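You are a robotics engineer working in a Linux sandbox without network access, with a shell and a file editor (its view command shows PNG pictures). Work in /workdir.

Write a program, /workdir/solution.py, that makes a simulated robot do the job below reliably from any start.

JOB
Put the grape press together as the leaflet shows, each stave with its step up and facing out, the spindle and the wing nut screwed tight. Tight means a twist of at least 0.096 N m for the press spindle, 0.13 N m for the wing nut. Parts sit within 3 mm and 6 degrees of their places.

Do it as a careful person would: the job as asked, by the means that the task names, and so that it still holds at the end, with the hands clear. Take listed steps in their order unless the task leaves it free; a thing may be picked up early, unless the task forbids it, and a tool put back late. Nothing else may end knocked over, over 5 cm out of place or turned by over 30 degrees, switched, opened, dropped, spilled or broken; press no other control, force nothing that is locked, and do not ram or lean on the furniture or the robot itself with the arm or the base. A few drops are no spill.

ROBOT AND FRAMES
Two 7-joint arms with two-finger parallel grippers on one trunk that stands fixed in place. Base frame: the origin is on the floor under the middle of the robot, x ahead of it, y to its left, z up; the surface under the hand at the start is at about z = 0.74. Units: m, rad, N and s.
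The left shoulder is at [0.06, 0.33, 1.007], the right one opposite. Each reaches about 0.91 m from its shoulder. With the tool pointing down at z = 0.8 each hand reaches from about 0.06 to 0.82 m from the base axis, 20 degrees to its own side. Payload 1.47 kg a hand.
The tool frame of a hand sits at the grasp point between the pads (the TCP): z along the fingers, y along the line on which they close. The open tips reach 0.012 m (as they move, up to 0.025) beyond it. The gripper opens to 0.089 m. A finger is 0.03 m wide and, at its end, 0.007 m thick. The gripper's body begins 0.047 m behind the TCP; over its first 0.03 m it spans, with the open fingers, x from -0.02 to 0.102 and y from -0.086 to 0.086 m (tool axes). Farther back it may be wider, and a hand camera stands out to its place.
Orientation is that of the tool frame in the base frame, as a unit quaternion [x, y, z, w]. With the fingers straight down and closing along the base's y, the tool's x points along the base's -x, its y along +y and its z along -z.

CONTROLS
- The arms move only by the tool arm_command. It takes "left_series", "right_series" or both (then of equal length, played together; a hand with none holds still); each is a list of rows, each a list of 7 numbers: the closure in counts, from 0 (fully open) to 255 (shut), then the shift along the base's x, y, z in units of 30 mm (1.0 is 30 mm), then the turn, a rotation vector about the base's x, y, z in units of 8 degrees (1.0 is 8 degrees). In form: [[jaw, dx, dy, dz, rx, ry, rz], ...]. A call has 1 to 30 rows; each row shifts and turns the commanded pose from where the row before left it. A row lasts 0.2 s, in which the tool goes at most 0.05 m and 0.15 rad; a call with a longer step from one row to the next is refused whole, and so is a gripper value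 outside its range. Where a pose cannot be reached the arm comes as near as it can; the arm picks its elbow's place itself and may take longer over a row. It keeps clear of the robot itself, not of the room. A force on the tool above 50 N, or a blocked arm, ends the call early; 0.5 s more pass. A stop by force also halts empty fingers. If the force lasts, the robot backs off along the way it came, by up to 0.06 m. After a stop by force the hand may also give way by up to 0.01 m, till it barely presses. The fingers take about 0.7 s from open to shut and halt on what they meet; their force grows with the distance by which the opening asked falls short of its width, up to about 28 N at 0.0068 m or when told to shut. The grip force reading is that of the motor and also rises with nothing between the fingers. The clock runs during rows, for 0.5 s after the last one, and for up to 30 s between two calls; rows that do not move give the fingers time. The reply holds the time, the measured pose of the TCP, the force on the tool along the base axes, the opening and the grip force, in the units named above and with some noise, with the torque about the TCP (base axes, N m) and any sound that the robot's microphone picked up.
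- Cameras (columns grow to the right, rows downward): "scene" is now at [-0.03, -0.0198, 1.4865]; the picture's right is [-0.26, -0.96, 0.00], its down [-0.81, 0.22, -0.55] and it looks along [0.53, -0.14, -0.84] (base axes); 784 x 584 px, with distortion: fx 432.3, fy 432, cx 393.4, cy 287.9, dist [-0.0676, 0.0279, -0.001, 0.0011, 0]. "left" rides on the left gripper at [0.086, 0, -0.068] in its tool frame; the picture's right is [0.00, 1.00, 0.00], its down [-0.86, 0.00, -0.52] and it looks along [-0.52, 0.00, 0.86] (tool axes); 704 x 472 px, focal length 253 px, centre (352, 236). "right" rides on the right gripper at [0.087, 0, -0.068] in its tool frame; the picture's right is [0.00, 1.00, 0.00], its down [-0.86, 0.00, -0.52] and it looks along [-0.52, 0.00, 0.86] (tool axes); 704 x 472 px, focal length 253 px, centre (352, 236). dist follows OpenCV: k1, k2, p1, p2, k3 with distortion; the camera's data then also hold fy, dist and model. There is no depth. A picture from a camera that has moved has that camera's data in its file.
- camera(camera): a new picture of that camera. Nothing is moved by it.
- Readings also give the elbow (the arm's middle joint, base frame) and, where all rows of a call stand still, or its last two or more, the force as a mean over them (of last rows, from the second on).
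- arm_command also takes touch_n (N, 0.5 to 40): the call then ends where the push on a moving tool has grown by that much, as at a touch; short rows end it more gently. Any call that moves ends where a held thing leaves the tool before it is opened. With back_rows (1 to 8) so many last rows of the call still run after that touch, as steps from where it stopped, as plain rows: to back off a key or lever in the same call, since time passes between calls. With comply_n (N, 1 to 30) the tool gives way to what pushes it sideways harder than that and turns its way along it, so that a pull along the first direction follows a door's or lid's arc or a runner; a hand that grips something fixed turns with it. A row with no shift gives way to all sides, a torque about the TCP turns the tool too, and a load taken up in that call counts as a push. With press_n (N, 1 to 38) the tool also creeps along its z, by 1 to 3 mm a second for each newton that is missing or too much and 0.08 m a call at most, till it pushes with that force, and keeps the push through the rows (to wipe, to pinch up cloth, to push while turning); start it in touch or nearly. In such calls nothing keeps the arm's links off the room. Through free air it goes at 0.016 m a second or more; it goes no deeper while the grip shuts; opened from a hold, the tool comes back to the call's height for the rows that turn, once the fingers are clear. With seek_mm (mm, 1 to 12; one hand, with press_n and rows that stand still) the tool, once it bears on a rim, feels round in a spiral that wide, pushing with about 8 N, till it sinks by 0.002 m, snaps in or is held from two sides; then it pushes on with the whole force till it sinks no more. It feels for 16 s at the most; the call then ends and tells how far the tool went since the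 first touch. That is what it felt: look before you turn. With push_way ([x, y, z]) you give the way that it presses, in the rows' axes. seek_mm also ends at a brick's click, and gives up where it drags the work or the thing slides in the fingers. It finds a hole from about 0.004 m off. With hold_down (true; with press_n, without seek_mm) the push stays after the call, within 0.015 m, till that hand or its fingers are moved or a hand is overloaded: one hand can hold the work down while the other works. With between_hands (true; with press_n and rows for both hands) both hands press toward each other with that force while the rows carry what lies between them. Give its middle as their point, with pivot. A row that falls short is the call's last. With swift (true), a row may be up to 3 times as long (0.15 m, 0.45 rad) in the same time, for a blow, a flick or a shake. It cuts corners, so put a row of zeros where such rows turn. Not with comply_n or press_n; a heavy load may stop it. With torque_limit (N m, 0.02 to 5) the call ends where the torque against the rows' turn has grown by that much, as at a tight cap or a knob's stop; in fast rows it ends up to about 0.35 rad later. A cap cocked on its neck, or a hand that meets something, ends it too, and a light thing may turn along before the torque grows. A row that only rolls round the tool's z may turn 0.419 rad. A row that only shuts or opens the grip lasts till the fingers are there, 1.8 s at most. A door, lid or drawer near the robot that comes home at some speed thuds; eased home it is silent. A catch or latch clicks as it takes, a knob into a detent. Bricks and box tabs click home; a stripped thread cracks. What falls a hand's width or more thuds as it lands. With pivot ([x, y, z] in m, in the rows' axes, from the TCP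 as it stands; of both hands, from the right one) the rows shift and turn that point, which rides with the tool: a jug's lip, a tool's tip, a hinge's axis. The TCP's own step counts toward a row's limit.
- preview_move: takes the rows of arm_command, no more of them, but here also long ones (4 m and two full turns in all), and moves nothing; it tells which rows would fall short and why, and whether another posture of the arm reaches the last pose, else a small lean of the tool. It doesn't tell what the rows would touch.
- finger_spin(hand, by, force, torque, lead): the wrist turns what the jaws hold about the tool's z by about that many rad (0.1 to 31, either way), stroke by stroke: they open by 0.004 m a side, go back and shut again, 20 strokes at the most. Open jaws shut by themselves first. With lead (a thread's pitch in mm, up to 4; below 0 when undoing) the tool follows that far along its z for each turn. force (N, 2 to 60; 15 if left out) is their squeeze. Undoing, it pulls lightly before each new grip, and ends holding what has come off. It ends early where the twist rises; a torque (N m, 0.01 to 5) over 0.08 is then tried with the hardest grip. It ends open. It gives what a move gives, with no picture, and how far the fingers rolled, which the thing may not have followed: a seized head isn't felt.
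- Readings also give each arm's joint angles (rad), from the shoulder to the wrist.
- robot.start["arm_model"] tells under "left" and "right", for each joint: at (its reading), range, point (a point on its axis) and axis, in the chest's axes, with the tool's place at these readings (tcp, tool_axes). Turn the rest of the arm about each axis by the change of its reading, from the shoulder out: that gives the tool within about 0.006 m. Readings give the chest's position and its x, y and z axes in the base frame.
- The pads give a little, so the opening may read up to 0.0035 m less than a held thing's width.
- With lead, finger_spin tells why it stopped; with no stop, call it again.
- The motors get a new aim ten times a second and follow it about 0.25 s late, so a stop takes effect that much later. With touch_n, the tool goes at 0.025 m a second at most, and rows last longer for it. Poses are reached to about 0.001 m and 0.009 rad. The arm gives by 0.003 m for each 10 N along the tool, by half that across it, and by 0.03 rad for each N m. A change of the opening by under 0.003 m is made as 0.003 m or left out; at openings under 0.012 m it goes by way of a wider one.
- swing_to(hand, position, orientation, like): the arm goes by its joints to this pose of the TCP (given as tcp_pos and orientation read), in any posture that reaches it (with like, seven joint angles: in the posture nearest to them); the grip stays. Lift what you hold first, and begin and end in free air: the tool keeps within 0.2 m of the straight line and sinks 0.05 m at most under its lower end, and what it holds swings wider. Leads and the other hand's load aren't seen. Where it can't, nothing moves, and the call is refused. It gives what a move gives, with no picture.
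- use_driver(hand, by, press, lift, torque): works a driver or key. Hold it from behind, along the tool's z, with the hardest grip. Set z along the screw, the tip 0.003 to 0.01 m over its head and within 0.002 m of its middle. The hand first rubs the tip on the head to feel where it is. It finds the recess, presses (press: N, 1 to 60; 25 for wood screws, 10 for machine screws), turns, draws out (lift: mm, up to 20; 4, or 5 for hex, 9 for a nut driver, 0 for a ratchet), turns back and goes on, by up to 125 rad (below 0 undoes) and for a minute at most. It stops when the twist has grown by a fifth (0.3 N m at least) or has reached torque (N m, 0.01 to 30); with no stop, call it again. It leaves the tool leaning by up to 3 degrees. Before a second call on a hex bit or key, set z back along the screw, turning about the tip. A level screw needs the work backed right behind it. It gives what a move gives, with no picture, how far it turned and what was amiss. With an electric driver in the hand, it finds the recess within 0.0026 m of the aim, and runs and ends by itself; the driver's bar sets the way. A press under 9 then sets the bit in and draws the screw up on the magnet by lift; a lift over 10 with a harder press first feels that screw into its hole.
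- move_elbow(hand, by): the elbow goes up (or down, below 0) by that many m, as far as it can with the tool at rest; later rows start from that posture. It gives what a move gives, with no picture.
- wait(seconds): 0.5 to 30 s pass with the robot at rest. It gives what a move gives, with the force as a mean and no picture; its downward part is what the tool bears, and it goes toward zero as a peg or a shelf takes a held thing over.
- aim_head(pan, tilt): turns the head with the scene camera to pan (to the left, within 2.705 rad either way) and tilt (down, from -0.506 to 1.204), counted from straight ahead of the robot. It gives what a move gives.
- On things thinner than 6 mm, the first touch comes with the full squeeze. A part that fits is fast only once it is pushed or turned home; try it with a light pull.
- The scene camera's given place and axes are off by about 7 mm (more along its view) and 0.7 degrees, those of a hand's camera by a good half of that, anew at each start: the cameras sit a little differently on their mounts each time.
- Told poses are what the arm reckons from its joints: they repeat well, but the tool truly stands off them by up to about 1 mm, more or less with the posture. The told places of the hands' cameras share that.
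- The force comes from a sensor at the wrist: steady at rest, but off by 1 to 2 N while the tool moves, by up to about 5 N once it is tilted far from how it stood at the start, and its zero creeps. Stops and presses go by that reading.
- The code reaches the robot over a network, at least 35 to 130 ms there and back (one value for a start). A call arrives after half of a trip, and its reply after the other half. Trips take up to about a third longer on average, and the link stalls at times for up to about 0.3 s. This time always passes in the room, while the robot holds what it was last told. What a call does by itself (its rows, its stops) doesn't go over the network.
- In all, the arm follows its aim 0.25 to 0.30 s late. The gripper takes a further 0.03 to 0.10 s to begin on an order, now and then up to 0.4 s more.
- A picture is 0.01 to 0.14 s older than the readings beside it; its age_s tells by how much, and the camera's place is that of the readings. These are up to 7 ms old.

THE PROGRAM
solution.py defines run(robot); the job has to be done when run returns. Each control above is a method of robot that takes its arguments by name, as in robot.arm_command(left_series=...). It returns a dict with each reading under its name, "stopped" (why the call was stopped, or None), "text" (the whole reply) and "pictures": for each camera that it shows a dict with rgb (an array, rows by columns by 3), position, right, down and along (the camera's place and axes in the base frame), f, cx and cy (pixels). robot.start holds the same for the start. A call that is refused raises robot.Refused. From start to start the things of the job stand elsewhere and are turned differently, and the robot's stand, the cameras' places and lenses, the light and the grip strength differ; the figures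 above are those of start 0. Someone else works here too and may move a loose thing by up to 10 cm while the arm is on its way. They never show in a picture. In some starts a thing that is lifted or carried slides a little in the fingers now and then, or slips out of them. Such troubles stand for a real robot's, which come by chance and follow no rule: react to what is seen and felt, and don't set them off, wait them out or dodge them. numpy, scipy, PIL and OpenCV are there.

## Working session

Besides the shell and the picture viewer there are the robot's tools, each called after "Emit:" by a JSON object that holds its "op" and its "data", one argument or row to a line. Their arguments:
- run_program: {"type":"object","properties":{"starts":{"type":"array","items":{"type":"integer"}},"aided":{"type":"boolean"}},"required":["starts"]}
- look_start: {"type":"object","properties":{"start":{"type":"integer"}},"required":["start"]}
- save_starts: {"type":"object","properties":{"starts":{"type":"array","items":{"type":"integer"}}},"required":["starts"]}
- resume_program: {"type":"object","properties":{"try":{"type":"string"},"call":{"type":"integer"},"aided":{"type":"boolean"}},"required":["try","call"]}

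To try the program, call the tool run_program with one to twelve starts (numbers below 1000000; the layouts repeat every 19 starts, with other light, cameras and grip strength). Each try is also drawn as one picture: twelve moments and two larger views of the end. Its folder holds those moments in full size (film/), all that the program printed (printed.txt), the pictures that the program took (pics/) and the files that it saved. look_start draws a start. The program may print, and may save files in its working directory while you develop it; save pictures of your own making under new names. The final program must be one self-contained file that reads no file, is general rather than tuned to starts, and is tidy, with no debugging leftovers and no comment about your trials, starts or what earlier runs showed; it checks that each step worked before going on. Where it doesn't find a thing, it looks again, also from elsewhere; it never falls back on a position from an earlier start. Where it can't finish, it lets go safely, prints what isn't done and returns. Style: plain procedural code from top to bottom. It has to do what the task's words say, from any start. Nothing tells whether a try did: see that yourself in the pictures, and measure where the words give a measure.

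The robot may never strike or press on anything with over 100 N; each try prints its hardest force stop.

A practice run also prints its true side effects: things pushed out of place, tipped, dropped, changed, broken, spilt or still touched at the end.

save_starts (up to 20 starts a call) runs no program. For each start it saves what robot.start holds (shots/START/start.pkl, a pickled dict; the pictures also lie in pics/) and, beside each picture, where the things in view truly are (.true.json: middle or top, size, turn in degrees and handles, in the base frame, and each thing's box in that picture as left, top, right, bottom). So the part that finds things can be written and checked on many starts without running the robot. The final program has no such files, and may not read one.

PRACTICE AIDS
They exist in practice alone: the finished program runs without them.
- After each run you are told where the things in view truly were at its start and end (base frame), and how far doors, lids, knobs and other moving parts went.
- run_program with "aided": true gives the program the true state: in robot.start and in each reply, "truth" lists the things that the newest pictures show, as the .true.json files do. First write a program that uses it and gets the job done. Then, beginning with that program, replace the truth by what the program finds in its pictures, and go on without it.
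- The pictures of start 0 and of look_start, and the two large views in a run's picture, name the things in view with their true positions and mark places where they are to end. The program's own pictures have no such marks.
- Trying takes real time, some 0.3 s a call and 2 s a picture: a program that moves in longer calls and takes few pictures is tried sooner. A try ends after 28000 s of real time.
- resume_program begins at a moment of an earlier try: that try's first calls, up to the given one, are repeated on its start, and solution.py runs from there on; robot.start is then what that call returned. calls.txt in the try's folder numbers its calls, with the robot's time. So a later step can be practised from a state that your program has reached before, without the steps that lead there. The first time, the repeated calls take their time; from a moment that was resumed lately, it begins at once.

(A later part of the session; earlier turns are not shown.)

Emit:
{"op": "run_program", "data": {
  "starts": [100,101,102,103,104,105,106,107,108,109,112,114]
}}

```text
start 100: the program ran to its end; ended at 1493 s after 778 calls; force stops 0; side effects: none; picture: runs/025_start100/film.png
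truly, at the start (base frame, m): press base middle [0.449, -0.14, 0.774], turned -90.0 degrees; drain disc middle [0.335, -0.63, 0.748], turned -147.0 degrees; pocket hoop middle [0.495, -0.39, 0.751], turned -90.0 degrees; oak stave middle [0.532, 0.268, 0.798], turned -92.0 degrees; oak stave middle [0.53, 0.218, 0.798], turned -92.0 degrees; oak stave middle [0.528, 0.168, 0.798], turned -92.0 degrees; oak stave middle [0.526, 0.118, 0.798], turned -92.0 degrees; oak stave middle [0.524, 0.068, 0.798], turned -92.0 degrees; oak stave middle [0.521, 0.018, 0.798], turned -92.0 degrees; oak stave middle [0.592, 0.266, 0.798], turned -92.0 degrees; oak stave middle [0.59, 0.216, 0.798], turned -92.0 degrees; oak stave middle [0.588, 0.166, 0.798], turned -92.0 degrees; oak stave middle [0.586, 0.116, 0.798], turned -92.0 degrees; oak stave middle [0.584, 0.066, 0.798], turned -92.0 degrees; oak stave middle [0.581, 0.016, 0.798], turned -92.0 degrees; top hoop middle [0.324, 0.099, 0.75], turned 169.0 degrees
truly, at the end (base frame, m): press base middle [0.449, -0.14, 0.774], turned -90.0 degrees; pocket hoop middle [0.462, -0.139, 0.791], turned -90.0 degrees; oak stave middle [0.398, -0.177, 0.832], turned -60.0 degrees; oak stave middle [0.462, -0.066, 0.832], turned 180.0 degrees; oak stave middle [0.499, -0.076, 0.832], turned 150.0 degrees; oak stave middle [0.535, -0.14, 0.832], turned 90.0 degrees; oak stave middle [0.499, -0.204, 0.832], turned 30.0 degrees; oak stave middle [0.461, -0.214, 0.832], turned 0.0 degrees; oak stave middle [0.426, -0.075, 0.832], turned -150.0 degrees; oak stave middle [0.398, -0.103, 0.832], turned -120.0 degrees; oak stave middle [0.387, -0.14, 0.832], turned -90.0 degrees; oak stave middle [0.424, -0.204, 0.832], turned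 -30.0 degrees; oak stave middle [0.526, -0.103, 0.832], turned 120.0 degrees; oak stave middle [0.525, -0.177, 0.832], turned 60.0 degrees; top hoop middle [0.46, -0.14, 0.877], turned 109.0 degrees; pressing plate middle [0.461, -0.14, 0.824], turned -10.0 degrees
TROUBLE c73 the drain disc is stuck
TROUBLE c74 the drain disc slipped out of the fingers [335.0 -630.6 948.6|74.6 t0.1]
END calls 778 cpu 44

start 101: the program ran to its end; ended at 1706 s after 885 calls; force stops 0; side effects: none; picture: runs/025_start101/film.png
truly, at the start (base frame, m): press base middle [0.549, -0.04, 0.774], turned -90.0 degrees; drain disc middle [0.387, -0.46, 0.748], turned -117.0 degrees; pocket hoop middle [0.592, -0.313, 0.751], turned -90.0 degrees; oak stave middle [0.584, 0.38, 0.798], turned -89.0 degrees; oak stave middle [0.584, 0.33, 0.798], turned -89.0 degrees; oak stave middle [0.585, 0.28, 0.798], turned -89.0 degrees; oak stave middle [0.586, 0.23, 0.798], turned -89.0 degrees; oak stave middle [0.586, 0.18, 0.798], turned -89.0 degrees; oak stave middle [0.587, 0.13, 0.798], turned -89.0 degrees; oak stave middle [0.644, 0.38, 0.798], turned -89.0 degrees; oak stave middle [0.644, 0.33, 0.798], turned -89.0 degrees; oak stave middle [0.645, 0.28, 0.798], turned -89.0 degrees; oak stave middle [0.646, 0.23, 0.798], turned -89.0 degrees; oak stave middle [0.646, 0.18, 0.798], turned -89.0 degrees; oak stave middle [0.647, 0.13, 0.798], turned -89.0 degrees; top hoop middle [0.447, 0.2, 0.75], turned -90.0 degrees
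truly, at the end (base frame, m): press base middle [0.549, -0.04, 0.774], turned -90.0 degrees; pocket hoop middle [0.562, -0.039, 0.791], turned -90.0 degrees; oak stave middle [0.599, 0.024, 0.832], turned 150.0 degrees; oak stave middle [0.626, -0.003, 0.832], turned 120.0 degrees; oak stave middle [0.636, -0.04, 0.832], turned 90.0 degrees; oak stave middle [0.599, -0.104, 0.832], turned 30.0 degrees; oak stave middle [0.562, -0.114, 0.832], turned 0.0 degrees; oak stave middle [0.626, -0.077, 0.832], turned 60.0 degrees; oak stave middle [0.525, 0.025, 0.832], turned -151.0 degrees; oak stave middle [0.498, -0.002, 0.832], turned -120.0 degrees; oak stave middle [0.488, -0.038, 0.832], turned -90.0 degrees; oak stave middle [0.525, -0.103, 0.832], turned -30.0 degrees; oak stave middle [0.562, 0.034, 0.832], turned 180.0 degrees; oak stave middle [0.498, -0.076, 0.832], turned -60.0 degrees; top hoop middle [0.561, -0.04, 0.877], turned -115.0 degrees; pressing plate middle [0.562, -0.039, 0.824], turned -30.0 degrees
TROUBLE c764 the block isn't between the fingers
END calls 885 cpu 49

start 102: the program ran to its end; ended at 614 s after 334 calls; force stops 0; side effects: none; picture: runs/025_start102/film.png
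truly, at the start (base frame, m): press base middle [0.549, -0.09, 0.774], turned -90.0 degrees; drain disc middle [0.41, -0.57, 0.748], turned 0.0 degrees; pocket hoop middle [0.595, -0.324, 0.751], turned -90.0 degrees; oak stave middle [0.685, 0.35, 0.798], turned -100.0 degrees; oak stave middle [0.676, 0.3, 0.798], turned -100.0 degrees; oak stave middle [0.667, 0.251, 0.798], turned -100.0 degrees; oak stave middle [0.658, 0.202, 0.798], turned -100.0 degrees; oak stave middle [0.649, 0.153, 0.798], turned -100.0 degrees; oak stave middle [0.64, 0.104, 0.798], turned -100.0 degrees; oak stave middle [0.744, 0.339, 0.798], turned -100.0 degrees; oak stave middle [0.735, 0.29, 0.798], turned -100.0 degrees; oak stave middle [0.726, 0.24, 0.798], turned -100.0 degrees; oak stave middle [0.717, 0.191, 0.798], turned -100.0 degrees; oak stave middle [0.708, 0.142, 0.798], turned -100.0 degrees; oak stave middle [0.699, 0.093, 0.798], turned -100.0 degrees; top hoop middle [0.509, 0.133, 0.75], turned 174.0 degrees
truly, at the end (base frame, m): press base middle [0.549, -0.09, 0.774], turned -90.0 degrees; drain disc middle [0.562, -0.089, 0.788], turned 83.0 degrees; pocket hoop middle [0.562, -0.089, 0.791], turned -90.0 degrees; oak stave middle [0.685, 0.35, 0.798], turned -100.0 degrees; oak stave middle [0.676, 0.3, 0.798], turned -100.0 degrees; oak stave middle [0.667, 0.25, 0.798], turned -100.0 degrees; oak stave middle [0.627, -0.126, 0.832], turned 60.0 degrees; oak stave middle [0.6, -0.153, 0.832], turned 30.0 degrees; oak stave middle [0.563, -0.164, 0.832], turned 0.0 degrees; oak stave middle [0.744, 0.339, 0.798], turned -100.0 degrees; oak stave middle [0.735, 0.29, 0.798], turned -100.0 degrees; oak stave middle [0.726, 0.24, 0.798], turned -100.0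 degrees; oak stave middle [0.717, 0.191, 0.798], turned -100.0 degrees; oak stave middle [0.708, 0.142, 0.798], turned -100.0 degrees; oak stave middle [0.699, 0.093, 0.798], turned -100.0 degrees; top hoop middle [0.509, 0.133, 0.75], turned 174.0 degrees
TROUBLE c242 the left arm can't get to [ 0.6 -0.1  1. ]
TROUBLE c261 the left arm can't get to [ 0.6 -0.1  1. ]
TROUBLE c280 the left arm can't get to [ 0.6 -0.1  1. ]
TROUBLE c299 the left arm can't get to [ 0.6 -0.1  1. ]
TROUBLE c318 the left arm can't get to [ 0.6 -0.1  1. ]
Not done, because the left arm can't get to [ 0.6 -0.1  1. ]: the back staves, the front staves, the top hoop, the spindle, the pressing plate, the first block, the second block, the wing nut.
END calls 329 cpu 34

start 103: the program ran to its end; ended at 1235 s after 633 calls; force stops 0; side effects: none; picture: runs/025_start103/film.png
truly, at the start (base frame, m): press base middle [0.499, -0.04, 0.774], turned -90.0 degrees; drain disc middle [0.365, -0.503, 0.748], turned -17.0 degrees; pocket hoop middle [0.533, -0.273, 0.751], turned -88.0 degrees; oak stave middle [0.626, 0.402, 0.798], turned -101.0 degrees; oak stave middle [0.617, 0.353, 0.798], turned -101.0 degrees; oak stave middle [0.607, 0.304, 0.798], turned -101.0 degrees; oak stave middle [0.598, 0.255, 0.798], turned -101.0 degrees; oak stave middle [0.589, 0.206, 0.798], turned -101.0 degrees; oak stave middle [0.58, 0.156, 0.798], turned -101.0 degrees; oak stave middle [0.685, 0.391, 0.798], turned -101.0 degrees; oak stave middle [0.676, 0.342, 0.798], turned -101.0 degrees; oak stave middle [0.666, 0.293, 0.798], turned -101.0 degrees; oak stave middle [0.657, 0.244, 0.798], turned -101.0 degrees; oak stave middle [0.648, 0.194, 0.798], turned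 -101.0 degrees; oak stave middle [0.639, 0.145, 0.798], turned -101.0 degrees; top hoop middle [0.348, 0.214, 0.75], turned 57.0 degrees
truly, at the end (base frame, m): press base middle [0.499, -0.04, 0.774], turned -90.0 degrees; pocket hoop middle [0.511, -0.039, 0.791], turned -90.0 degrees; oak stave middle [0.447, -0.076, 0.832], turned -60.0 degrees; oak stave middle [0.548, 0.026, 0.832], turned 150.0 degrees; oak stave middle [0.585, -0.039, 0.832], turned 90.0 degrees; oak stave middle [0.576, -0.076, 0.832], turned 60.0 degrees; oak stave middle [0.549, -0.103, 0.832], turned 30.0 degrees; oak stave middle [0.512, -0.113, 0.832], turned 0.0 degrees; oak stave middle [0.475, 0.025, 0.832], turned -150.0 degrees; oak stave middle [0.447, -0.002, 0.832], turned -120.0 degrees; oak stave middle [0.438, -0.039, 0.832], turned -90.0 degrees; oak stave middle [0.475, -0.104, 0.832], turned -30.0 degrees; oak stave middle [0.511, 0.035, 0.832], turned 180.0 degrees; oak stave middle [0.575, -0.002, 0.832], turned 120.0 degrees; top hoop middle [0.51, -0.038, 0.877], turned -3.0 degrees; pressing plate middle [0.511, -0.039, 0.824], turned -21.0 degrees
END calls 633 cpu 47

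start 104: the program ran to its end; ended at 1659 s after 914 calls; force stops 0; side effects: none; picture: runs/025_start104/film.png
truly, at the start (base frame, m): press base middle [0.45, -0.04, 0.774], turned -90.0 degrees; drain disc middle [0.303, -0.402, 0.748], turned -97.0 degrees; pocket hoop middle [0.486, -0.3, 0.751], turned -89.0 degrees; oak stave middle [0.617, 0.386, 0.798], turned -100.0 degrees; oak stave middle [0.608, 0.337, 0.798], turned -100.0 degrees; oak stave middle [0.599, 0.287, 0.798], turned -100.0 degrees; oak stave middle [0.59, 0.238, 0.798], turned -100.0 degrees; oak stave middle [0.581, 0.189, 0.798], turned -100.0 degrees; oak stave middle [0.572, 0.14, 0.798], turned -100.0 degrees; oak stave middle [0.676, 0.375, 0.798], turned -100.0 degrees; oak stave middle [0.667, 0.326, 0.798], turned -100.0 degrees; oak stave middle [0.658, 0.277, 0.798], turned -100.0 degrees; oak stave middle [0.649, 0.227, 0.798], turned -100.0 degrees; oak stave middle [0.64, 0.178, 0.798], turned -100.0 degrees; oak stave middle [0.631, 0.129, 0.798], turned -100.0 degrees; top hoop middle [0.437, 0.186, 0.75], turned -85.0 degrees
truly, at the end (base frame, m): press base middle [0.449, -0.04, 0.774], turned -90.0 degrees; pocket hoop middle [0.462, -0.04, 0.791], turned -90.0 degrees; oak stave middle [0.397, -0.077, 0.832], turned -60.0 degrees; oak stave middle [0.526, -0.004, 0.832], turned 120.0 degrees; oak stave middle [0.535, -0.041, 0.832], turned 90.0 degrees; oak stave middle [0.525, -0.078, 0.832], turned 59.0 degrees; oak stave middle [0.498, -0.105, 0.832], turned 30.0 degrees; oak stave middle [0.461, -0.114, 0.832], turned 0.0 degrees; oak stave middle [0.426, 0.024, 0.832], turned -151.0 degrees; oak stave middle [0.398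, -0.003, 0.832], turned -121.0 degrees; oak stave middle [0.387, -0.04, 0.832], turned -91.0 degrees; oak stave middle [0.424, -0.105, 0.832], turned -30.0 degrees; oak stave middle [0.462, 0.033, 0.832], turned 180.0 degrees; oak stave middle [0.499, 0.023, 0.832], turned 150.0 degrees; top hoop middle [0.461, -0.04, 0.877], turned -134.0 degrees; pressing plate middle [0.461, -0.041, 0.824], turned 6.0 degrees
END calls 914 cpu 68

start 105: the program ran to its end; ended at 1356 s after 723 calls; force stops 0; side effects: none; picture: runs/025_start105/film.png
truly, at the start (base frame, m): press base middle [0.549, -0.04, 0.774], turned -90.0 degrees; drain disc middle [0.392, -0.526, 0.748], turned 88.0 degrees; pocket hoop middle [0.587, -0.312, 0.751], turned 89.0 degrees; oak stave middle [0.567, 0.429, 0.798], turned -85.0 degrees; oak stave middle [0.572, 0.379, 0.798], turned -85.0 degrees; oak stave middle [0.576, 0.329, 0.798], turned -85.0 degrees; oak stave middle [0.58, 0.28, 0.798], turned -85.0 degrees; oak stave middle [0.585, 0.23, 0.798], turned -85.0 degrees; oak stave middle [0.589, 0.18, 0.798], turned -85.0 degrees; oak stave middle [0.627, 0.434, 0.798], turned -85.0 degrees; oak stave middle [0.632, 0.384, 0.798], turned -85.0 degrees; oak stave middle [0.636, 0.335, 0.798], turned -85.0 degrees; oak stave middle [0.64, 0.285, 0.798], turned -85.0 degrees; oak stave middle [0.645, 0.235, 0.798], turned -85.0 degrees; oak stave middle [0.649, 0.185, 0.798], turned -85.0 degrees; top hoop middle [0.428, 0.234, 0.75], turned -11.0 degrees
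truly, at the end (base frame, m): press base middle [0.549, -0.04, 0.774], turned -90.0 degrees; pocket hoop middle [0.562, -0.04, 0.791], turned 90.0 degrees; oak stave middle [0.599, 0.024, 0.832], turned 150.0 degrees; oak stave middle [0.626, -0.003, 0.832], turned 120.0 degrees; oak stave middle [0.636, -0.04, 0.832], turned 90.0 degrees; oak stave middle [0.598, -0.104, 0.832], turned 30.0 degrees; oak stave middle [0.561, -0.114, 0.832], turned 0.0 degrees; oak stave middle [0.626, -0.078, 0.832], turned 60.0 degrees; oak stave middle [0.526, 0.024, 0.832], turned -151.0 degrees; oak stave middle [0.499, -0.004, 0.833], turned -120.0 degrees; oak stave middle [0.488, -0.039, 0.832], turned -90.0 degrees; oak stave middle [0.524, -0.104, 0.832], turned -30.0 degrees; oak stave middle [0.562, 0.034, 0.832], turned 180.0 degrees; oak stave middle [0.497, -0.077, 0.832], turned -60.0 degrees; top hoop middle [0.561, -0.041, 0.877], turned -58.0 degrees; pressing plate middle [0.562, -0.039, 0.824], turned 96.0 degrees
TROUBLE c77 the fingers struck something at the drain disc
END calls 723 cpu 49

start 106: the program ran to its end; ended at 1385 s after 714 calls; force stops 0; side effects: none; picture: runs/025_start106/film.png
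truly, at the start (base frame, m): press base middle [0.499, -0.04, 0.774], turned -90.0 degrees; drain disc middle [0.349, -0.401, 0.748], turned 85.0 degrees; pocket hoop middle [0.535, -0.297, 0.751], turned -93.0 degrees; oak stave middle [0.6, 0.413, 0.798], turned -103.0 degrees; oak stave middle [0.588, 0.364, 0.798], turned -103.0 degrees; oak stave middle [0.577, 0.315, 0.798], turned -103.0 degrees; oak stave middle [0.565, 0.267, 0.798], turned -103.0 degrees; oak stave middle [0.554, 0.218, 0.798], turned -103.0 degrees; oak stave middle [0.542, 0.169, 0.798], turned -103.0 degrees; oak stave middle [0.658, 0.399, 0.798], turned -103.0 degrees; oak stave middle [0.647, 0.35, 0.798], turned -103.0 degrees; oak stave middle [0.635, 0.302, 0.798], turned -103.0 degrees; oak stave middle [0.624, 0.253, 0.798], turned -103.0 degrees; oak stave middle [0.612, 0.204, 0.798], turned -103.0 degrees; oak stave middle [0.601, 0.156, 0.798], turned -103.0 degrees; top hoop middle [0.392, 0.186, 0.75], turned 3.0 degrees
truly, at the end (base frame, m): press base middle [0.499, -0.04, 0.774], turned -90.0 degrees; pocket hoop middle [0.513, -0.039, 0.791], turned -90.0 degrees; oak stave middle [0.439, -0.039, 0.832], turned -90.0 degrees; oak stave middle [0.513, 0.035, 0.832], turned -180.0 degrees; oak stave middle [0.586, -0.039, 0.832], turned 90.0 degrees; oak stave middle [0.577, -0.076, 0.832], turned 60.0 degrees; oak stave middle [0.55, -0.103, 0.832], turned 31.0 degrees; oak stave middle [0.513, -0.114, 0.832], turned 0.0 degrees; oak stave middle [0.475, 0.024, 0.832], turned -150.0 degrees; oak stave middle [0.449, -0.002, 0.832], turned -120.0 degrees; oak stave middle [0.449, -0.077, 0.832], turned -60.0 degrees; oak stave middle [0.476, -0.103, 0.832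], turned -30.0 degrees; oak stave middle [0.549, 0.025, 0.832], turned 150.0 degrees; oak stave middle [0.577, -0.002, 0.832], turned 120.0 degrees; top hoop middle [0.511, -0.039, 0.877], turned -44.0 degrees; pressing plate middle [0.512, -0.039, 0.824], turned -19.0 degrees
TROUBLE c72 the drain disc isn't between the fingers
END calls 714 cpu 46

start 107: the program ran to its end; ended at 1471 s after 763 calls; force stops 0; side effects: none; picture: runs/025_start107/film.png
truly, at the start (base frame, m): press base middle [0.545, -0.036, 0.774], turned -92.0 degrees; drain disc middle [0.447, -0.519, 0.748], turned 6.0 degrees; pocket hoop middle [0.583, -0.295, 0.751], turned -88.0 degrees; oak stave middle [0.626, 0.389, 0.798], turned -96.0 degrees; oak stave middle [0.621, 0.339, 0.798], turned -96.0 degrees; oak stave middle [0.615, 0.289, 0.798], turned -96.0 degrees; oak stave middle [0.61, 0.24, 0.798], turned -96.0 degrees; oak stave middle [0.605, 0.19, 0.798], turned -96.0 degrees; oak stave middle [0.599, 0.14, 0.798], turned -96.0 degrees; oak stave middle [0.686, 0.382, 0.798], turned -96.0 degrees; oak stave middle [0.68, 0.332, 0.798], turned -96.0 degrees; oak stave middle [0.675, 0.283, 0.798], turned -96.0 degrees; oak stave middle [0.67, 0.233, 0.798], turned -96.0 degrees; oak stave middle [0.664, 0.183, 0.798], turned -96.0 degrees; oak stave middle [0.659, 0.134, 0.798], turned -96.0 degrees; top hoop middle [0.46, 0.21, 0.75], turned 173.0 degrees
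truly, at the end (base frame, m): press base middle [0.545, -0.036, 0.774], turned -92.0 degrees; pocket hoop middle [0.558, -0.035, 0.791], turned -91.0 degrees; oak stave middle [0.559, 0.039, 0.832], turned 179.0 degrees; oak stave middle [0.623, 0.001, 0.832], turned 119.0 degrees; oak stave middle [0.632, -0.037, 0.832], turned 89.0 degrees; oak stave middle [0.621, -0.074, 0.832], turned 59.0 degrees; oak stave middle [0.594, -0.1, 0.832], turned 29.0 degrees; oak stave middle [0.556, -0.109, 0.832], turned -1.0 degrees; oak stave middle [0.522, 0.03, 0.832], turned -151.0 degrees; oak stave middle [0.494, 0.003, 0.832], turned -122.0 degrees; oak stave middle [0.484, -0.034, 0.832], turned -91.0 degrees; oak stave middle [0.493, -0.071, 0.832], turned -61.0 degrees; oak stave middle [0.519, -0.098, 0.832], turned -31.0 degrees; oak stave middle [0.596, 0.028, 0.832], turned 149.0 degrees; top hoop middle [0.557, -0.034, 0.877], turned 146.0 degrees; pressing plate middle [0.558, -0.036, 0.824], turned -21.0 degrees
TROUBLE c611 the pressing plate isn't between the fingers
END calls 763 cpu 47

start 108: the program ran to its end; ended at 1537 s after 943 calls; force stops 0; side effects: none; picture: runs/025_start108/film.png
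truly, at the start (base frame, m): press base middle [0.499, -0.09, 0.774], turned -90.0 degrees; drain disc middle [0.371, -0.503, 0.748], turned -180.0 degrees; pocket hoop middle [0.541, -0.349, 0.751], turned -92.0 degrees; oak stave middle [0.496, 0.337, 0.798], turned -91.0 degrees; oak stave middle [0.495, 0.287, 0.798], turned -91.0 degrees; oak stave middle [0.495, 0.237, 0.798], turned -91.0 degrees; oak stave middle [0.494, 0.187, 0.798], turned -91.0 degrees; oak stave middle [0.493, 0.137, 0.798], turned -91.0 degrees; oak stave middle [0.493, 0.087, 0.798], turned -91.0 degrees; oak stave middle [0.556, 0.336, 0.798], turned -91.0 degrees; oak stave middle [0.555, 0.286, 0.798], turned -91.0 degrees; oak stave middle [0.555, 0.236, 0.798], turned -91.0 degrees; oak stave middle [0.554, 0.186, 0.798], turned -91.0 degrees; oak stave middle [0.553, 0.136, 0.798], turned -91.0 degrees; oak stave middle [0.553, 0.086, 0.798], turned -91.0 degrees; top hoop middle [0.343, 0.148, 0.75], turned 121.0 degrees
truly, at the end (base frame, m): press base middle [0.499, -0.09, 0.774], turned -90.0 degrees; drain disc middle [0.511, -0.09, 0.788], turned -82.0 degrees; pocket hoop middle [0.512, -0.089, 0.791], turned -90.0 degrees; oak stave middle [0.549, -0.025, 0.832], turned 150.0 degrees; oak stave middle [0.576, -0.053, 0.832], turned 120.0 degrees; oak stave middle [0.586, -0.089, 0.832], turned 90.0 degrees; oak stave middle [0.577, -0.126, 0.832], turned 59.0 degrees; oak stave middle [0.549, -0.154, 0.833], turned 30.0 degrees; oak stave middle [0.512, -0.163, 0.833], turned 0.0 degrees; oak stave middle [0.476, -0.025, 0.832], turned -150.0 degrees; oak stave middle [0.449, -0.052, 0.832], turned -120.0 degrees; oak stave middle [0.439, -0.089, 0.832],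 turned -90.0 degrees; oak stave middle [0.512, -0.017, 0.833], turned 180.0 degrees; oak stave middle [0.448, -0.126, 0.832], turned -60.0 degrees; oak stave middle [0.475, -0.153, 0.833], turned -30.0 degrees; top hoop middle [0.512, -0.088, 0.877], turned 61.0 degrees
TROUBLE c898 the spindle doesn't get tight
TROUBLE c908 the spindle isn't between the fingers
TROUBLE c918 the spindle isn't between the fingers
TROUBLE c928 the spindle isn't between the fingers
TROUBLE c938 the spindle isn't between the fingers
Not done, because the spindle isn't between the fingers: the spindle, the pressing plate, the first block, the second block, the wing nut.
END calls 943 cpu 43

start 109: the program ran to its end; ended at 1403 s after 761 calls; force stops 0; side effects: none; picture: runs/025_start109/film.png
truly, at the start (base frame, m): press base middle [0.453, -0.092, 0.774], turned -91.0 degrees; drain disc middle [0.302, -0.485, 0.748], turned -80.0 degrees; pocket hoop middle [0.495, -0.34, 0.751], turned -90.0 degrees; oak stave middle [0.519, 0.332, 0.798], turned -97.0 degrees; oak stave middle [0.513, 0.282, 0.798], turned -97.0 degrees; oak stave middle [0.507, 0.232, 0.798], turned -97.0 degrees; oak stave middle [0.501, 0.183, 0.798], turned -97.0 degrees; oak stave middle [0.495, 0.133, 0.798], turned -97.0 degrees; oak stave middle [0.489, 0.083, 0.798], turned -97.0 degrees; oak stave middle [0.578, 0.325, 0.798], turned -97.0 degrees; oak stave middle [0.572, 0.275, 0.798], turned -97.0 degrees; oak stave middle [0.567, 0.225, 0.798], turned -97.0 degrees; oak stave middle [0.561, 0.176, 0.798], turned -97.0 degrees; oak stave middle [0.555, 0.126, 0.798], turned -97.0 degrees; oak stave middle [0.549, 0.076, 0.798], turned -97.0 degrees; top hoop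 middle [0.322, 0.153, 0.75], turned -98.0 degrees
truly, at the end (base frame, m): press base middle [0.454, -0.092, 0.774], turned -91.0 degrees; pocket hoop middle [0.466, -0.091, 0.791], turned -91.0 degrees; oak stave middle [0.468, -0.018, 0.832], turned 179.0 degrees; oak stave middle [0.531, -0.056, 0.832], turned 119.0 degrees; oak stave middle [0.54, -0.094, 0.832], turned 89.0 degrees; oak stave middle [0.529, -0.13, 0.832], turned 59.0 degrees; oak stave middle [0.501, -0.156, 0.832], turned 29.0 degrees; oak stave middle [0.464, -0.166, 0.832], turned -1.0 degrees; oak stave middle [0.431, -0.027, 0.832], turned -151.0 degrees; oak stave middle [0.403, -0.053, 0.832], turned -122.0 degrees; oak stave middle [0.392, -0.09, 0.832], turned -91.0 degrees; oak stave middle [0.401, -0.127, 0.832], turned -61.0 degrees; oak stave middle [0.427, -0.155, 0.832], turned -31.0 degrees; oak stave middle [0.504, -0.029, 0.832], turned 149.0 degrees; top hoop middle [0.465, -0.092, 0.877], turned -163.0 degrees; pressing plate middle [0.466, -0.091, 0.824], turned 6.0 degrees
END calls 761 cpu 46

start 112: the program ran to its end; ended at 1521 s after 911 calls; force stops 0; side effects: none; picture: runs/025_start112/film.png
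truly, at the start (base frame, m): press base middle [0.449, 0.01, 0.774], turned -90.0 degrees; drain disc middle [0.31, -0.423, 0.748], turned 157.0 degrees; pocket hoop middle [0.495, -0.24, 0.751], turned -90.0 degrees; oak stave middle [0.504, 0.43, 0.798], turned -87.0 degrees; oak stave middle [0.506, 0.38, 0.798], turned -87.0 degrees; oak stave middle [0.509, 0.331, 0.798], turned -87.0 degrees; oak stave middle [0.511, 0.281, 0.798], turned -87.0 degrees; oak stave middle [0.513, 0.231, 0.798], turned -87.0 degrees; oak stave middle [0.516, 0.181, 0.798], turned -87.0 degrees; oak stave middle [0.564, 0.433, 0.798], turned -87.0 degrees; oak stave middle [0.566, 0.383, 0.798], turned -87.0 degrees; oak stave middle [0.569, 0.333, 0.798], turned -87.0 degrees; oak stave middle [0.571, 0.283, 0.798], turned -87.0 degrees; oak stave middle [0.573, 0.233, 0.798], turned -87.0 degrees; oak stave middle [0.576, 0.184, 0.798], turned -87.0 degrees; top hoop middle [0.336, 0.233, 0.75], turned 97.0 degrees
truly, at the end (base frame, m): press base middle [0.449, 0.01, 0.774], turned -90.0 degrees; drain disc middle [0.462, 0.011, 0.788], turned -97.0 degrees; pocket hoop middle [0.461, 0.011, 0.791], turned -90.0 degrees; oak stave middle [0.498, 0.075, 0.832], turned 150.0 degrees; oak stave middle [0.525, 0.048, 0.832], turned 120.0 degrees; oak stave middle [0.535, 0.011, 0.832], turned 90.0 degrees; oak stave middle [0.525, -0.026, 0.832], turned 60.0 degrees; oak stave middle [0.461, -0.063, 0.832], turned 0.0 degrees; oak stave middle [0.498, -0.053, 0.832], turned 30.0 degrees; oak stave middle [0.424, 0.075, 0.832], turned -150.0 degrees; oak stave middle [0.398, 0.047, 0.833], turned -120.0 degrees; oak stave middle [0.387, 0.011, 0.832], turned -90.0 degrees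; oak stave middle [0.397, -0.026, 0.832], turned -60.0 degrees; oak stave middle [0.461, 0.085, 0.832], turned 180.0 degrees; oak stave middle [0.424, -0.053, 0.832], turned -30.0 degrees; top hoop middle [0.46, 0.012, 0.877], turned 33.0 degrees
TROUBLE c75 the drain disc isn't between the fingers
TROUBLE c867 the spindle gets tight at the wrong height
TROUBLE c876 the spindle isn't between the fingers
TROUBLE c886 the spindle isn't between the fingers
TROUBLE c896 the spindle isn't between the fingers
TROUBLE c906 the spindle isn't between the fingers
Not done, because the spindle isn't between the fingers: the spindle, the pressing plate, the first block, the second block, the wing nut.
END calls 911 cpu 41

start 114: the program ran to its end; ended at 1602 s after 989 calls; force stops 0; side effects: none; picture: runs/025_start114/film.png
truly, at the start (base frame, m): press base middle [0.499, -0.19, 0.774], turned -90.0 degrees; drain disc middle [0.357, -0.57, 0.748], turned 14.0 degrees; pocket hoop middle [0.545, -0.44, 0.751], turned -90.0 degrees; oak stave middle [0.539, 0.227, 0.798], turned -92.0 degrees; oak stave middle [0.538, 0.177, 0.798], turned -92.0 degrees; oak stave middle [0.536, 0.127, 0.798], turned -92.0 degrees; oak stave middle [0.534, 0.077, 0.798], turned -92.0 degrees; oak stave middle [0.532, 0.027, 0.798], turned -92.0 degrees; oak stave middle [0.53, -0.023, 0.798], turned -92.0 degrees; oak stave middle [0.599, 0.225, 0.798], turned -92.0 degrees; oak stave middle [0.598, 0.175, 0.798], turned -92.0 degrees; oak stave middle [0.596, 0.125, 0.798], turned -92.0 degrees; oak stave middle [0.594, 0.075, 0.798], turned -92.0 degrees; oak stave middle [0.592, 0.025, 0.798], turned -92.0 degrees; oak stave middle [0.59, -0.025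, 0.798], turned -92.0 degrees; top hoop middle [0.373, 0.066, 0.75], turned -82.0 degrees
truly, at the end (base frame, m): press base middle [0.499, -0.19, 0.774], turned -90.0 degrees; drain disc middle [0.512, -0.191, 0.788], turned 97.0 degrees; pocket hoop middle [0.512, -0.19, 0.791], turned -90.0 degrees; oak stave middle [0.438, -0.19, 0.832], turned -90.0 degrees; oak stave middle [0.512, -0.116, 0.833], turned 180.0 degrees; oak stave middle [0.549, -0.126, 0.833], turned 150.0 degrees; oak stave middle [0.586, -0.19, 0.832], turned 90.0 degrees; oak stave middle [0.549, -0.254, 0.833], turned 30.0 degrees; oak stave middle [0.512, -0.263, 0.832], turned 0.0 degrees; oak stave middle [0.475, -0.126, 0.833], turned -150.0 degrees; oak stave middle [0.448, -0.152, 0.832], turned -120.0 degrees; oak stave middle [0.448, -0.227, 0.832], turned -60.0 degrees; oak stave middle [0.475, -0.253, 0.832], turned -30.0 degrees; oak stave middle [0.576, -0.153, 0.832], turned 120.0 degrees; oak stave middle [0.576, -0.227, 0.832], turned 60.0 degrees; top hoop middle [0.512, -0.192, 0.877], turned -133.0 degrees
TROUBLE c944 the spindle doesn't get tight
TROUBLE c954 the spindle isn't between the fingers
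TROUBLE c964 the spindle isn't between the fingers
TROUBLE c974 the spindle isn't between the fingers
TROUBLE c984 the spindle isn't between the fingers
Not done, because the spindle isn't between the fingers: the spindle, the pressing plate, the first block, the second block, the wing nut.
END calls 989 cpu 65
```

```bash
cd /workdir
for s in 108 112 114; do echo == $s; sed -n '/STEP 16/,/TROUBLE/p' runs/025_start$s/log.txt | cut -c1-150 | awk 'NR>8 && NR<46' | head -38; done
```

```text
== 108
 c440 837 r grasp/set_jaws [521.3 -540.1 870.2|94.2 t0.2] F[-0.3, 0.7, 0.5] T[-0.11, -0.01, 0.01] w16.0 
 c441 839 r grasp/rise [521.3 -540.5 930.0|94.2 t0.2] F[-0.5, 0.7, -1.7] T[-0.11, -0.02, 0.0] w16.0 
 c442 841 r bring/travel [521.5 -540.3 1043.7|94.2 t0.2] F[-0.6, 0.8, -1.5] T[-0.12, -0.05, -0.01] w16.0 
 c443 844 r travel/swing [513.6 -89.5 1042.6|164.8 t0.3] F[-0.5, 0.8, -1.3] T[-0.12, -0.03, -0.01] w16.0 
 c444 847 r bring/travel [513.4 -87.6 949.7|164.8 t0.3] F[-0.5, 0.8, -1.7] T[-0.13, -0.02, 0.0] w16.0 
   FIT v445 bring/see_press press [513.4 -90.6 739.8|-0.2 t0.0] q0.71 moved [0.2 0.3 -0.3|-0.3 t0.0]
 c446 850 r screw_in_spindle/set_in [512.8 -89.8 926.8|164.8 t0.3] F[-0.4, 0.9, -1.7] T[-0.14, -0.01, 0.0] w16.0 
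 c447 852 r screw_in_spindle/set_in [512.8 -89.8 926.9|164.8 t0.3] F[-0.5, 0.9, -1.7] T[-0.14, -0.03, -0.01] w16.0 
 c448 854 r sink/rise [512.9 -90.3 920.0|164.8 t0.3] F[-0.2, 1.1, -2.3] T[-0.11, 0.02, 0.01] w16.0 ['stopped in row 9 (right hand): TOUCH']
 c449 856 r sink/rise [512.9 -90.3 920.0|164.8 t0.3] F[-2.1, -0.1, 3.4] T[-0.15, 0.11, 0.01] w16.0 
  SET spindle right calls 4 off [-0.1  0.2  1.1]
 c450 859 r stroke/turn [512.2 -90.2 919.0|-15.3 t0.0] F[-6.0, -1.4, 5.8] T[-0.13, 0.06, 0.01] w16.0 
 c451 860 r sink/rise [512.2 -90.2 919.0|-15.3 t0.1] F[-3.1, 0.5, -1.1] T[-0.09, -0.02, 0.01] w16.0 
 c452 862 r screw_down/rise [512.2 -90.3 919.1|-15.4 t0.1] F[-1.7, 1.1, -3.7] T[-0.1, 0.04, 0.01] w16.0 ['stopped in row 5 (right hand): TOUCH']
 c453 863 r sink/rise [512.3 -90.2 919.1|-15.3 t0.1] F[-3.4, 0.7, -2.8] T[-0.1, 0.06, -0.01] w16.0 
 c454 865 r screw_down/set_jaws [513.2 -90.5 919.0|-15.3 t0.3] F[-0.4, 0.7, 0.3] T[-0.13, -0.02, 0.0] w30.4 
 c455 867 r screw_in_spindle/screw_down [513.4 -90.7 919.1|164.7 t0.3] F[-0.4, 1.0, 0.2] T[-0.16, -0.03, 0.0] w30.4 
 c456 869 r screw_down/set_jaws [513.3 -90.7 919.1|164.7 t0.3] F[-0.5, 0.7, 0.1] T[-0.14, -0.02, 0.0] w16.0 
 c457 873 r stroke/turn [511.7 -89.9 918.1|-15.5 t0.3] F[-3.5, 0.9, 0.7] T[-0.07, 0.07, -0.01] w16.0 
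 c458 875 r screw_down/set_jaws [513.5 -90.3 917.6|-15.3 t0.3] F[-0.5, 0.7, 0.1] T[-0.12, -0.04, 0.0] w30.4 
 c459 877 r screw_in_spindle/screw_down [513.0 -90.2 917.7|164.6 t0.2] F[-0.4, 1.0, 0.2] T[-0.17, -0.01, 0.0] w30.4 
 c460 879 r screw_down/set_jaws [513.0 -90.4 917.7|164.6 t0.2] F[-0.8, 0.3, 0.5] T[-0.2, -0.02, 0.0] w16.0 
 c461 882 r stroke/turn [512.3 -90.3 916.7|-15.4 t0.2] F[-3.6, 0.8, 0.6] T[-0.15, -0.01, -0.01] w16.0 
 c462 884 r screw_down/set_jaws [513.2 -90.4 917.2|-15.1 t0.1] F[-0.6, 1.2, 0.3] T[-0.19, -0.05, -0.01] w30.4 
 c463 887 r screw_in_spindle/screw_down [513.4 -90.3 917.2|164.7 t0.2] F[-0.6, 0.8, 0.4] T[-0.13, -0.05, -0.01] w30.4 
 c464 888 r screw_down/set_jaws [513.3 -90.6 917.2|164.7 t0.1] F[-1.0, -0.3, 0.5] T[-0.15, -0.03, 0.0] w16.0 
 c465 892 r stroke/turn [511.7 -90.1 916.0|-15.3 t0.2] F[-5.2, -0.4, 3.6] T[-0.12, 0.09, 0.0] w16.0 
 c466 894 r screw_down/set_jaws [511.7 -90.1 915.9|-15.5 t0.2] F[-0.6, 0.8, 0.2] T[-0.13, -0.05, 0.0] w30.4 
 c467 896 r screw_in_spindle/screw_down [512.9 -90.2 915.2|164.7 t0.1] F[-0.4, 0.8, 0.4] T[-0.12, -0.02, 0.0] w30.4 
 c468 898 r screw_down/set_jaws [512.9 -90.4 915.2|164.7 t0.2] F[-0.8, 0.1, 0.6] T[-0.16, -0.04, 0.0] w16.0 
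 c469 901 r stroke/turn [512.3 -90.3 914.3|-15.5 t0.2] F[-3.6, 0.6, 0.5] T[-0.11, -0.02, 0.02] w16.0 
 c470 903 r screw_down/set_jaws [513.0 -90.4 914.4|-14.9 t0.5] F[-0.7, 0.8, 0.2] T[-0.12, -0.05, 0.0] w30.4 
 c471 906 r screw_in_spindle/screw_down [513.0 -90.1 914.5|164.7 t0.3] F[-0.7, 1.0, 0.2] T[-0.15, -0.06, 0.0] w30.4 
 c472 907 r screw_down/set_jaws [512.9 -90.4 914.5|164.7 t0.3] F[-1.2, -0.2, 0.4] T[-0.19, -0.03, -0.01] w16.0 
 c473 911 r stroke/turn [512.1 -90.2 913.6|-15.2 t0.1] F[-4.0, 0.0, 2.3] T[-0.16, 0.0, 0.01] w16.0 
 c474 913 r screw_down/set_jaws [512.0 -90.2 913.6|-15.4 t0.1] F[-0.6, 1.0, 0.4] T[-0.15, -0.06, 0.0] w30.4 
 c475 915 r screw_in_spindle/screw_down [513.3 -90.0 913.2|164.8 t0.2] F[-0.3, 0.7, 0.2] T[-0.12, -0.01, -0.01] w30.4 
== 112
 c484 912 r grasp/set_jaws [445.5 -457.6 871.1|78.6 t0.2] F[-0.7, -0.1, -0.8] T[0.0, -0.09, 0.0] w15.6 
 c485 914 r grasp/rise [445.2 -457.8 930.6|78.6 t0.2] F[-0.8, 0.1, -3.0] T[-0.02, -0.11, 0.0] w15.6 
 c486 916 r bring/travel [445.0 -457.7 1043.4|78.6 t0.0] F[-0.5, 0.1, -3.1] T[0.0, -0.05, 0.0] w15.6 
 c487 918 r travel/swing [460.4 13.6 1043.4|165.2 t0.2] F[-0.5, -0.1, -3.2] T[0.02, -0.05, 0.0] w15.6 
 c488 921 r bring/travel [461.6 12.5 949.1|164.9 t0.2] F[-0.5, 0.0, -3.1] T[0.0, -0.06, 0.0] w15.6 
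   FIT v489 bring/see_press press [462.0 11.1 739.9|0.1 t0.0] q0.75 moved [0.2 -0.3 -0.7|-0.0 t0.0]
 c490 924 r screw_in_spindle/set_in [461.7 10.6 927.5|164.9 t0.2] F[-0.4, 0.0, -2.9] T[-0.01, -0.04, 0.0] w15.6 
 c491 925 r screw_in_spindle/set_in [461.7 11.7 927.5|164.9 t0.2] F[-0.6, 0.1, -2.9] T[-0.01, -0.08, -0.01] w15.6 
 c492 928 r sink/rise [461.7 10.9 921.0|164.9 t0.4] F[-2.6, -2.5, -2.7] T[-0.08, -0.02, 0.0] w15.6 ['stopped in row 8 (right hand): TOUCH']
 c493 929 r sink/rise [461.8 10.9 921.0|164.9 t0.4] F[-4.8, -4.1, 3.1] T[-0.15, 0.09, 0.0] w15.6 
  SET spindle right calls 4 off [-0.  -0.3  1.6]
 c494 933 r stroke/turn [462.4 10.5 920.2|-14.7 t0.3] F[-3.1, -4.0, 2.4] T[-0.03, -0.01, 0.02] w15.6 
 c495 934 r sink/rise [462.4 10.5 920.2|-14.7 t0.3] F[-1.2, -3.6, -3.5] T[0.09, -0.1, 0.01] w15.6 
 c496 936 r screw_down/rise [462.4 10.5 920.2|-14.7 t0.3] F[-0.9, -2.8, -3.9] T[-0.03, -0.03, 0.01] w15.6 ['stopped in row 5 (right hand): TOUCH']
 c497 937 r sink/rise [462.4 10.5 920.2|-14.7 t0.3] F[-1.0, -2.9, -3.7] T[-0.01, -0.04, 0.01] w15.6 
 c498 938 r screw_down/set_jaws [462.3 11.7 920.1|-14.7 t0.3] F[-0.4, 0.0, -1.0] T[0.0, -0.06, 0.01] w29.9 
 c499 941 r screw_in_spindle/screw_down [462.3 11.7 919.5|164.9 t0.1] F[-0.5, -0.1, -0.9] T[0.02, -0.08, 0.0] w29.9 
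 c500 942 r screw_down/set_jaws [462.0 10.4 919.4|164.8 t0.3] F[-2.1, -2.8, -0.1] T[-0.02, -0.05, 0.0] w15.6 
 c501 946 r stroke/turn [462.2 10.5 918.6|-15.4 t0.3] F[-1.3, -3.2, -0.6] T[0.05, -0.05, 0.02] w15.6 
 c502 947 r screw_down/set_jaws [461.9 12.1 918.8|-14.9 t0.3] F[-0.6, -0.4, -1.0] T[0.06, -0.08, 0.0] w29.9 
 c503 950 r screw_in_spindle/screw_down [462.1 11.6 918.5|165.1 t0.2] F[-0.5, -0.2, -0.9] T[0.04, -0.07, 0.0] w29.9 
 c504 952 r screw_down/set_jaws [461.9 10.4 918.6|165.1 t0.1] F[-2.2, -2.6, 0.1] T[-0.07, -0.06, -0.01] w15.6 
 c505 956 r stroke/turn [462.1 10.5 917.6|-15.3 t0.3] F[-1.7, -2.9, -0.2] T[0.04, -0.1, 0.01] w15.6 
 c506 958 r screw_down/set_jaws [462.1 11.5 917.7|-14.9 t0.3] F[-0.6, -0.2, -0.9] T[0.03, -0.09, -0.01] w29.9 
 c507 960 r screw_in_spindle/screw_down [462.6 11.7 917.5|165.1 t0.1] F[-0.5, -0.1, -0.8] T[0.01, -0.08, 0.0] w29.9 
 c508 962 r screw_down/set_jaws [462.3 10.2 917.2|165.1 t0.3] F[-2.3, -2.9, -0.2] T[-0.09, -0.03, 0.0] w15.6 
 c509 966 r stroke/turn [461.6 10.7 916.1|-14.9 t0.2] F[-2.7, -3.1, 0.4] T[-0.03, 0.08, 0.01] w15.6 
 c510 967 r screw_down/set_jaws [461.5 10.6 916.1|-14.9 t0.4] F[-0.4, 0.1, -1.1] T[-0.01, -0.04, -0.01] w29.9 
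 c511 970 r screw_in_spindle/screw_down [462.2 12.0 916.6|165.1 t0.1] F[-0.5, 0.1, -1.0] T[-0.02, -0.05, -0.01] w29.9 
 c512 972 r screw_down/set_jaws [462.1 10.7 916.7|164.9 t0.1] F[-2.1, -3.1, -0.2] T[-0.05, -0.06, -0.01] w15.6 
 c513 976 r stroke/turn [462.0 10.3 915.4|-15.2 t0.1] F[-1.6, -2.9, -0.7] T[0.04, -0.06, 0.01] w15.6 
 c514 977 r screw_down/set_jaws [462.1 12.1 915.2|-14.7 t0.1] F[-0.5, 0.1, -1.1] T[-0.01, -0.07, -0.01] w29.9 
 c515 980 r screw_in_spindle/screw_down [461.9 11.8 915.6|165.2 t0.1] F[-0.3, 0.2, -0.9] T[-0.03, -0.02, 0.0] w29.9 
 c516 981 r screw_down/set_jaws [461.8 10.5 915.2|165.1 t0.1] F[-1.6, -2.5, -0.3] T[-0.08, -0.01, -0.02] w15.6 
 c517 985 r stroke/turn [462.4 10.3 914.3|-15.3 t0.2] F[-2.4, -4.4, 0.3] T[0.03, -0.08, 0.01] w15.6 
 c518 987 r screw_down/set_jaws [462.4 10.2 914.3|-15.5 t0.2] F[-0.4, 0.2, -1.0] T[-0.04, -0.05, 0.0] w29.9 
 c519 990 r screw_in_spindle/screw_down [462.0 12.1 913.8|165.1 t0.2] F[-0.2, 0.1, -1.1] T[0.0, -0.03, -0.01] w29.9 
== 114
 c479 914 r grasp/rise [541.8 -613.5 931.2|94.8 t0.0] F[-0.3, 0.3, -1.4] T[-0.03, -0.04, 0.02] w15.5 
 c480 916 r bring/travel [542.0 -613.5 1042.9|94.8 t0.0] F[-0.7, 0.5, -1.5] T[-0.07, -0.09, 0.02] w15.5 
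 c481 918 r travel/swing [512.3 -188.6 1043.5|164.9 t0.2] F[-0.4, 0.1, -1.6] T[0.0, -0.05, 0.03] w15.5 
 c482 920 r bring/travel [513.0 -188.9 950.7|164.8 t0.2] F[-0.4, 0.6, -1.5] T[-0.08, -0.04, 0.02] w15.5 
   FIT v483 bring/see_press press [513.0 -189.0 741.1|-0.3 t0.0] q0.62 moved [0.3 0.1 0.4|-0.1 t0.0]
 c484 923 r screw_in_spindle/set_in [513.3 -189.1 929.1|164.8 t0.2] F[-0.4, 0.4, -1.9] T[-0.05, -0.04, 0.03] w15.5 
 c485 924 r screw_in_spindle/set_in [513.3 -189.1 929.2|164.8 t0.2] F[-0.5, 0.4, -1.8] T[-0.05, -0.05, 0.04] w15.5 
 c486 927 r sink/rise [512.2 -189.0 920.9|164.8 t0.1] F[-0.8, 0.7, -2.0] T[-0.13, 0.0, 0.05] w15.5 ['stopped in row 10 (right hand): TOUCH']
 c487 928 r sink/rise [512.2 -189.0 920.9|164.8 t0.1] F[-0.8, 0.8, -2.2] T[-0.13, 0.0, 0.04] w15.5 ['stopped in row 3 (right hand): TOUCH']
  SET spindle right calls 4 off [ 0.8 -0.2  0.5]
 c488 932 r stroke/turn [513.0 -189.4 920.0|-15.5 t0.6] F[2.3, 0.6, -0.9] T[-0.09, -0.08, 0.03] w15.5 
 c489 933 r sink/rise [513.0 -189.4 920.0|-15.5 t0.6] F[2.5, 0.4, -1.0] T[-0.06, -0.08, 0.03] w15.5 
 c490 934 r screw_down/rise [513.0 -189.4 920.0|-15.7 t0.6] F[0.8, 0.7, -2.4] T[-0.03, -0.09, 0.01] w15.5 ['stopped in row 5 (right hand): TOUCH']
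 c491 936 r sink/rise [513.1 -189.4 920.0|-15.2 t0.4] F[2.1, 0.6, -3.4] T[-0.06, -0.2, 0.02] w15.5 
 c492 937 r screw_down/set_jaws [511.9 -189.2 920.1|-15.2 t0.4] F[-0.6, 0.4, 0.4] T[-0.04, -0.08, 0.03] w29.9 
 c493 940 r screw_in_spindle/screw_down [512.0 -189.0 920.2|164.9 t0.3] F[-0.5, 0.4, 0.5] T[-0.04, -0.06, 0.02] w29.9 
 c494 941 r screw_down/set_jaws [511.9 -189.1 920.2|164.9 t0.3] F[-0.5, 0.2, 0.7] T[-0.05, -0.04, 0.02] w15.5 
 c495 946 r stroke/turn [513.0 -189.2 919.0|-15.2 t0.5] F[2.6, 0.4, 0.5] T[-0.07, -0.07, 0.04] w15.5 
 c496 947 r screw_down/set_jaws [512.0 -189.0 919.3|-15.2 t0.5] F[-0.5, 0.4, 0.4] T[-0.04, -0.06, 0.03] w29.9 
 c497 950 r screw_in_spindle/screw_down [512.3 -189.2 919.4|164.7 t0.2] F[-0.4, 0.4, 0.6] T[-0.04, -0.05, 0.03] w29.9 
 c498 951 r screw_down/set_jaws [512.3 -189.1 919.5|164.7 t0.2] F[-0.3, 1.0, 0.7] T[-0.03, -0.07, 0.03] w15.5 
 c499 955 r stroke/turn [512.9 -189.1 918.3|-15.5 t0.5] F[-0.4, 0.6, 3.5] T[-0.1, -0.07, 0.04] w15.5 
 c500 956 r screw_down/set_jaws [512.1 -189.4 917.5|-15.2 t0.2] F[-0.4, 0.3, 0.6] T[-0.05, -0.04, 0.04] w29.9 
 c501 959 r screw_in_spindle/screw_down [512.2 -189.5 917.7|164.6 t0.3] F[-0.4, 0.2, 0.4] T[-0.03, -0.06, 0.02] w29.9 
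 c502 960 r screw_down/set_jaws [512.4 -189.1 917.9|164.6 t0.2] F[-0.3, 0.1, 0.6] T[0.01, -0.06, 0.04] w15.5 
 c503 964 r stroke/turn [512.8 -189.2 916.8|-15.2 t0.2] F[-0.3, 0.1, 0.5] T[-0.03, -0.02, 0.02] w15.5 
 c504 965 r screw_down/set_jaws [512.8 -189.2 916.8|-15.2 t0.2] F[-0.4, 0.0, 0.6] T[0.0, -0.04, 0.04] w29.9 
 c505 968 r screw_in_spindle/screw_down [513.0 -188.7 916.8|164.9 t0.2] F[-0.7, 0.5, 0.5] T[-0.06, -0.08, 0.03] w29.9 
 c506 969 r screw_down/set_jaws [512.1 -188.9 916.8|164.9 t0.3] F[-2.7, -0.6, 1.0] T[-0.07, -0.02, 0.03] w15.5 
 c507 973 r stroke/turn [513.2 -189.5 915.7|-15.3 t0.4] F[2.8, 0.5, 0.6] T[-0.04, -0.14, 0.04] w15.5 
 c508 974 r screw_down/set_jaws [512.4 -189.2 915.5|-15.3 t0.4] F[-0.5, 0.5, 0.8] T[-0.07, -0.06, 0.02] w29.9 
 c509 977 r screw_in_spindle/screw_down [512.6 -188.9 915.3|164.9 t0.1] F[-0.4, 0.2, 0.6] T[-0.03, -0.04, 0.01] w29.9 
 c510 978 r screw_down/set_jaws [512.5 -189.1 915.4|164.9 t0.1] F[-0.7, -0.3, 0.7] T[-0.05, -0.05, 0.01] w15.5 
 c511 983 r stroke/turn [512.9 -189.2 914.4|-15.2 t0.4] F[-0.4, 0.5, 0.7] T[-0.06, -0.06, 0.01] w15.5 
 c512 984 r screw_down/set_jaws [512.9 -189.2 914.4|-15.2 t0.4] F[-0.3, 0.5, 0.8] T[-0.07, -0.04, 0.02] w29.9 
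 c513 987 r screw_in_spindle/screw_down [512.5 -189.1 913.9|164.7 t0.3] F[-0.3, 0.3, 0.6] T[-0.04, -0.03, 0.02] w29.9 
 c514 988 r screw_down/set_jaws [512.4 -189.2 913.9|164.7 t0.3] F[-0.6, -0.3, 0.7] T[-0.03, -0.05, 0.03] w15.5 
```

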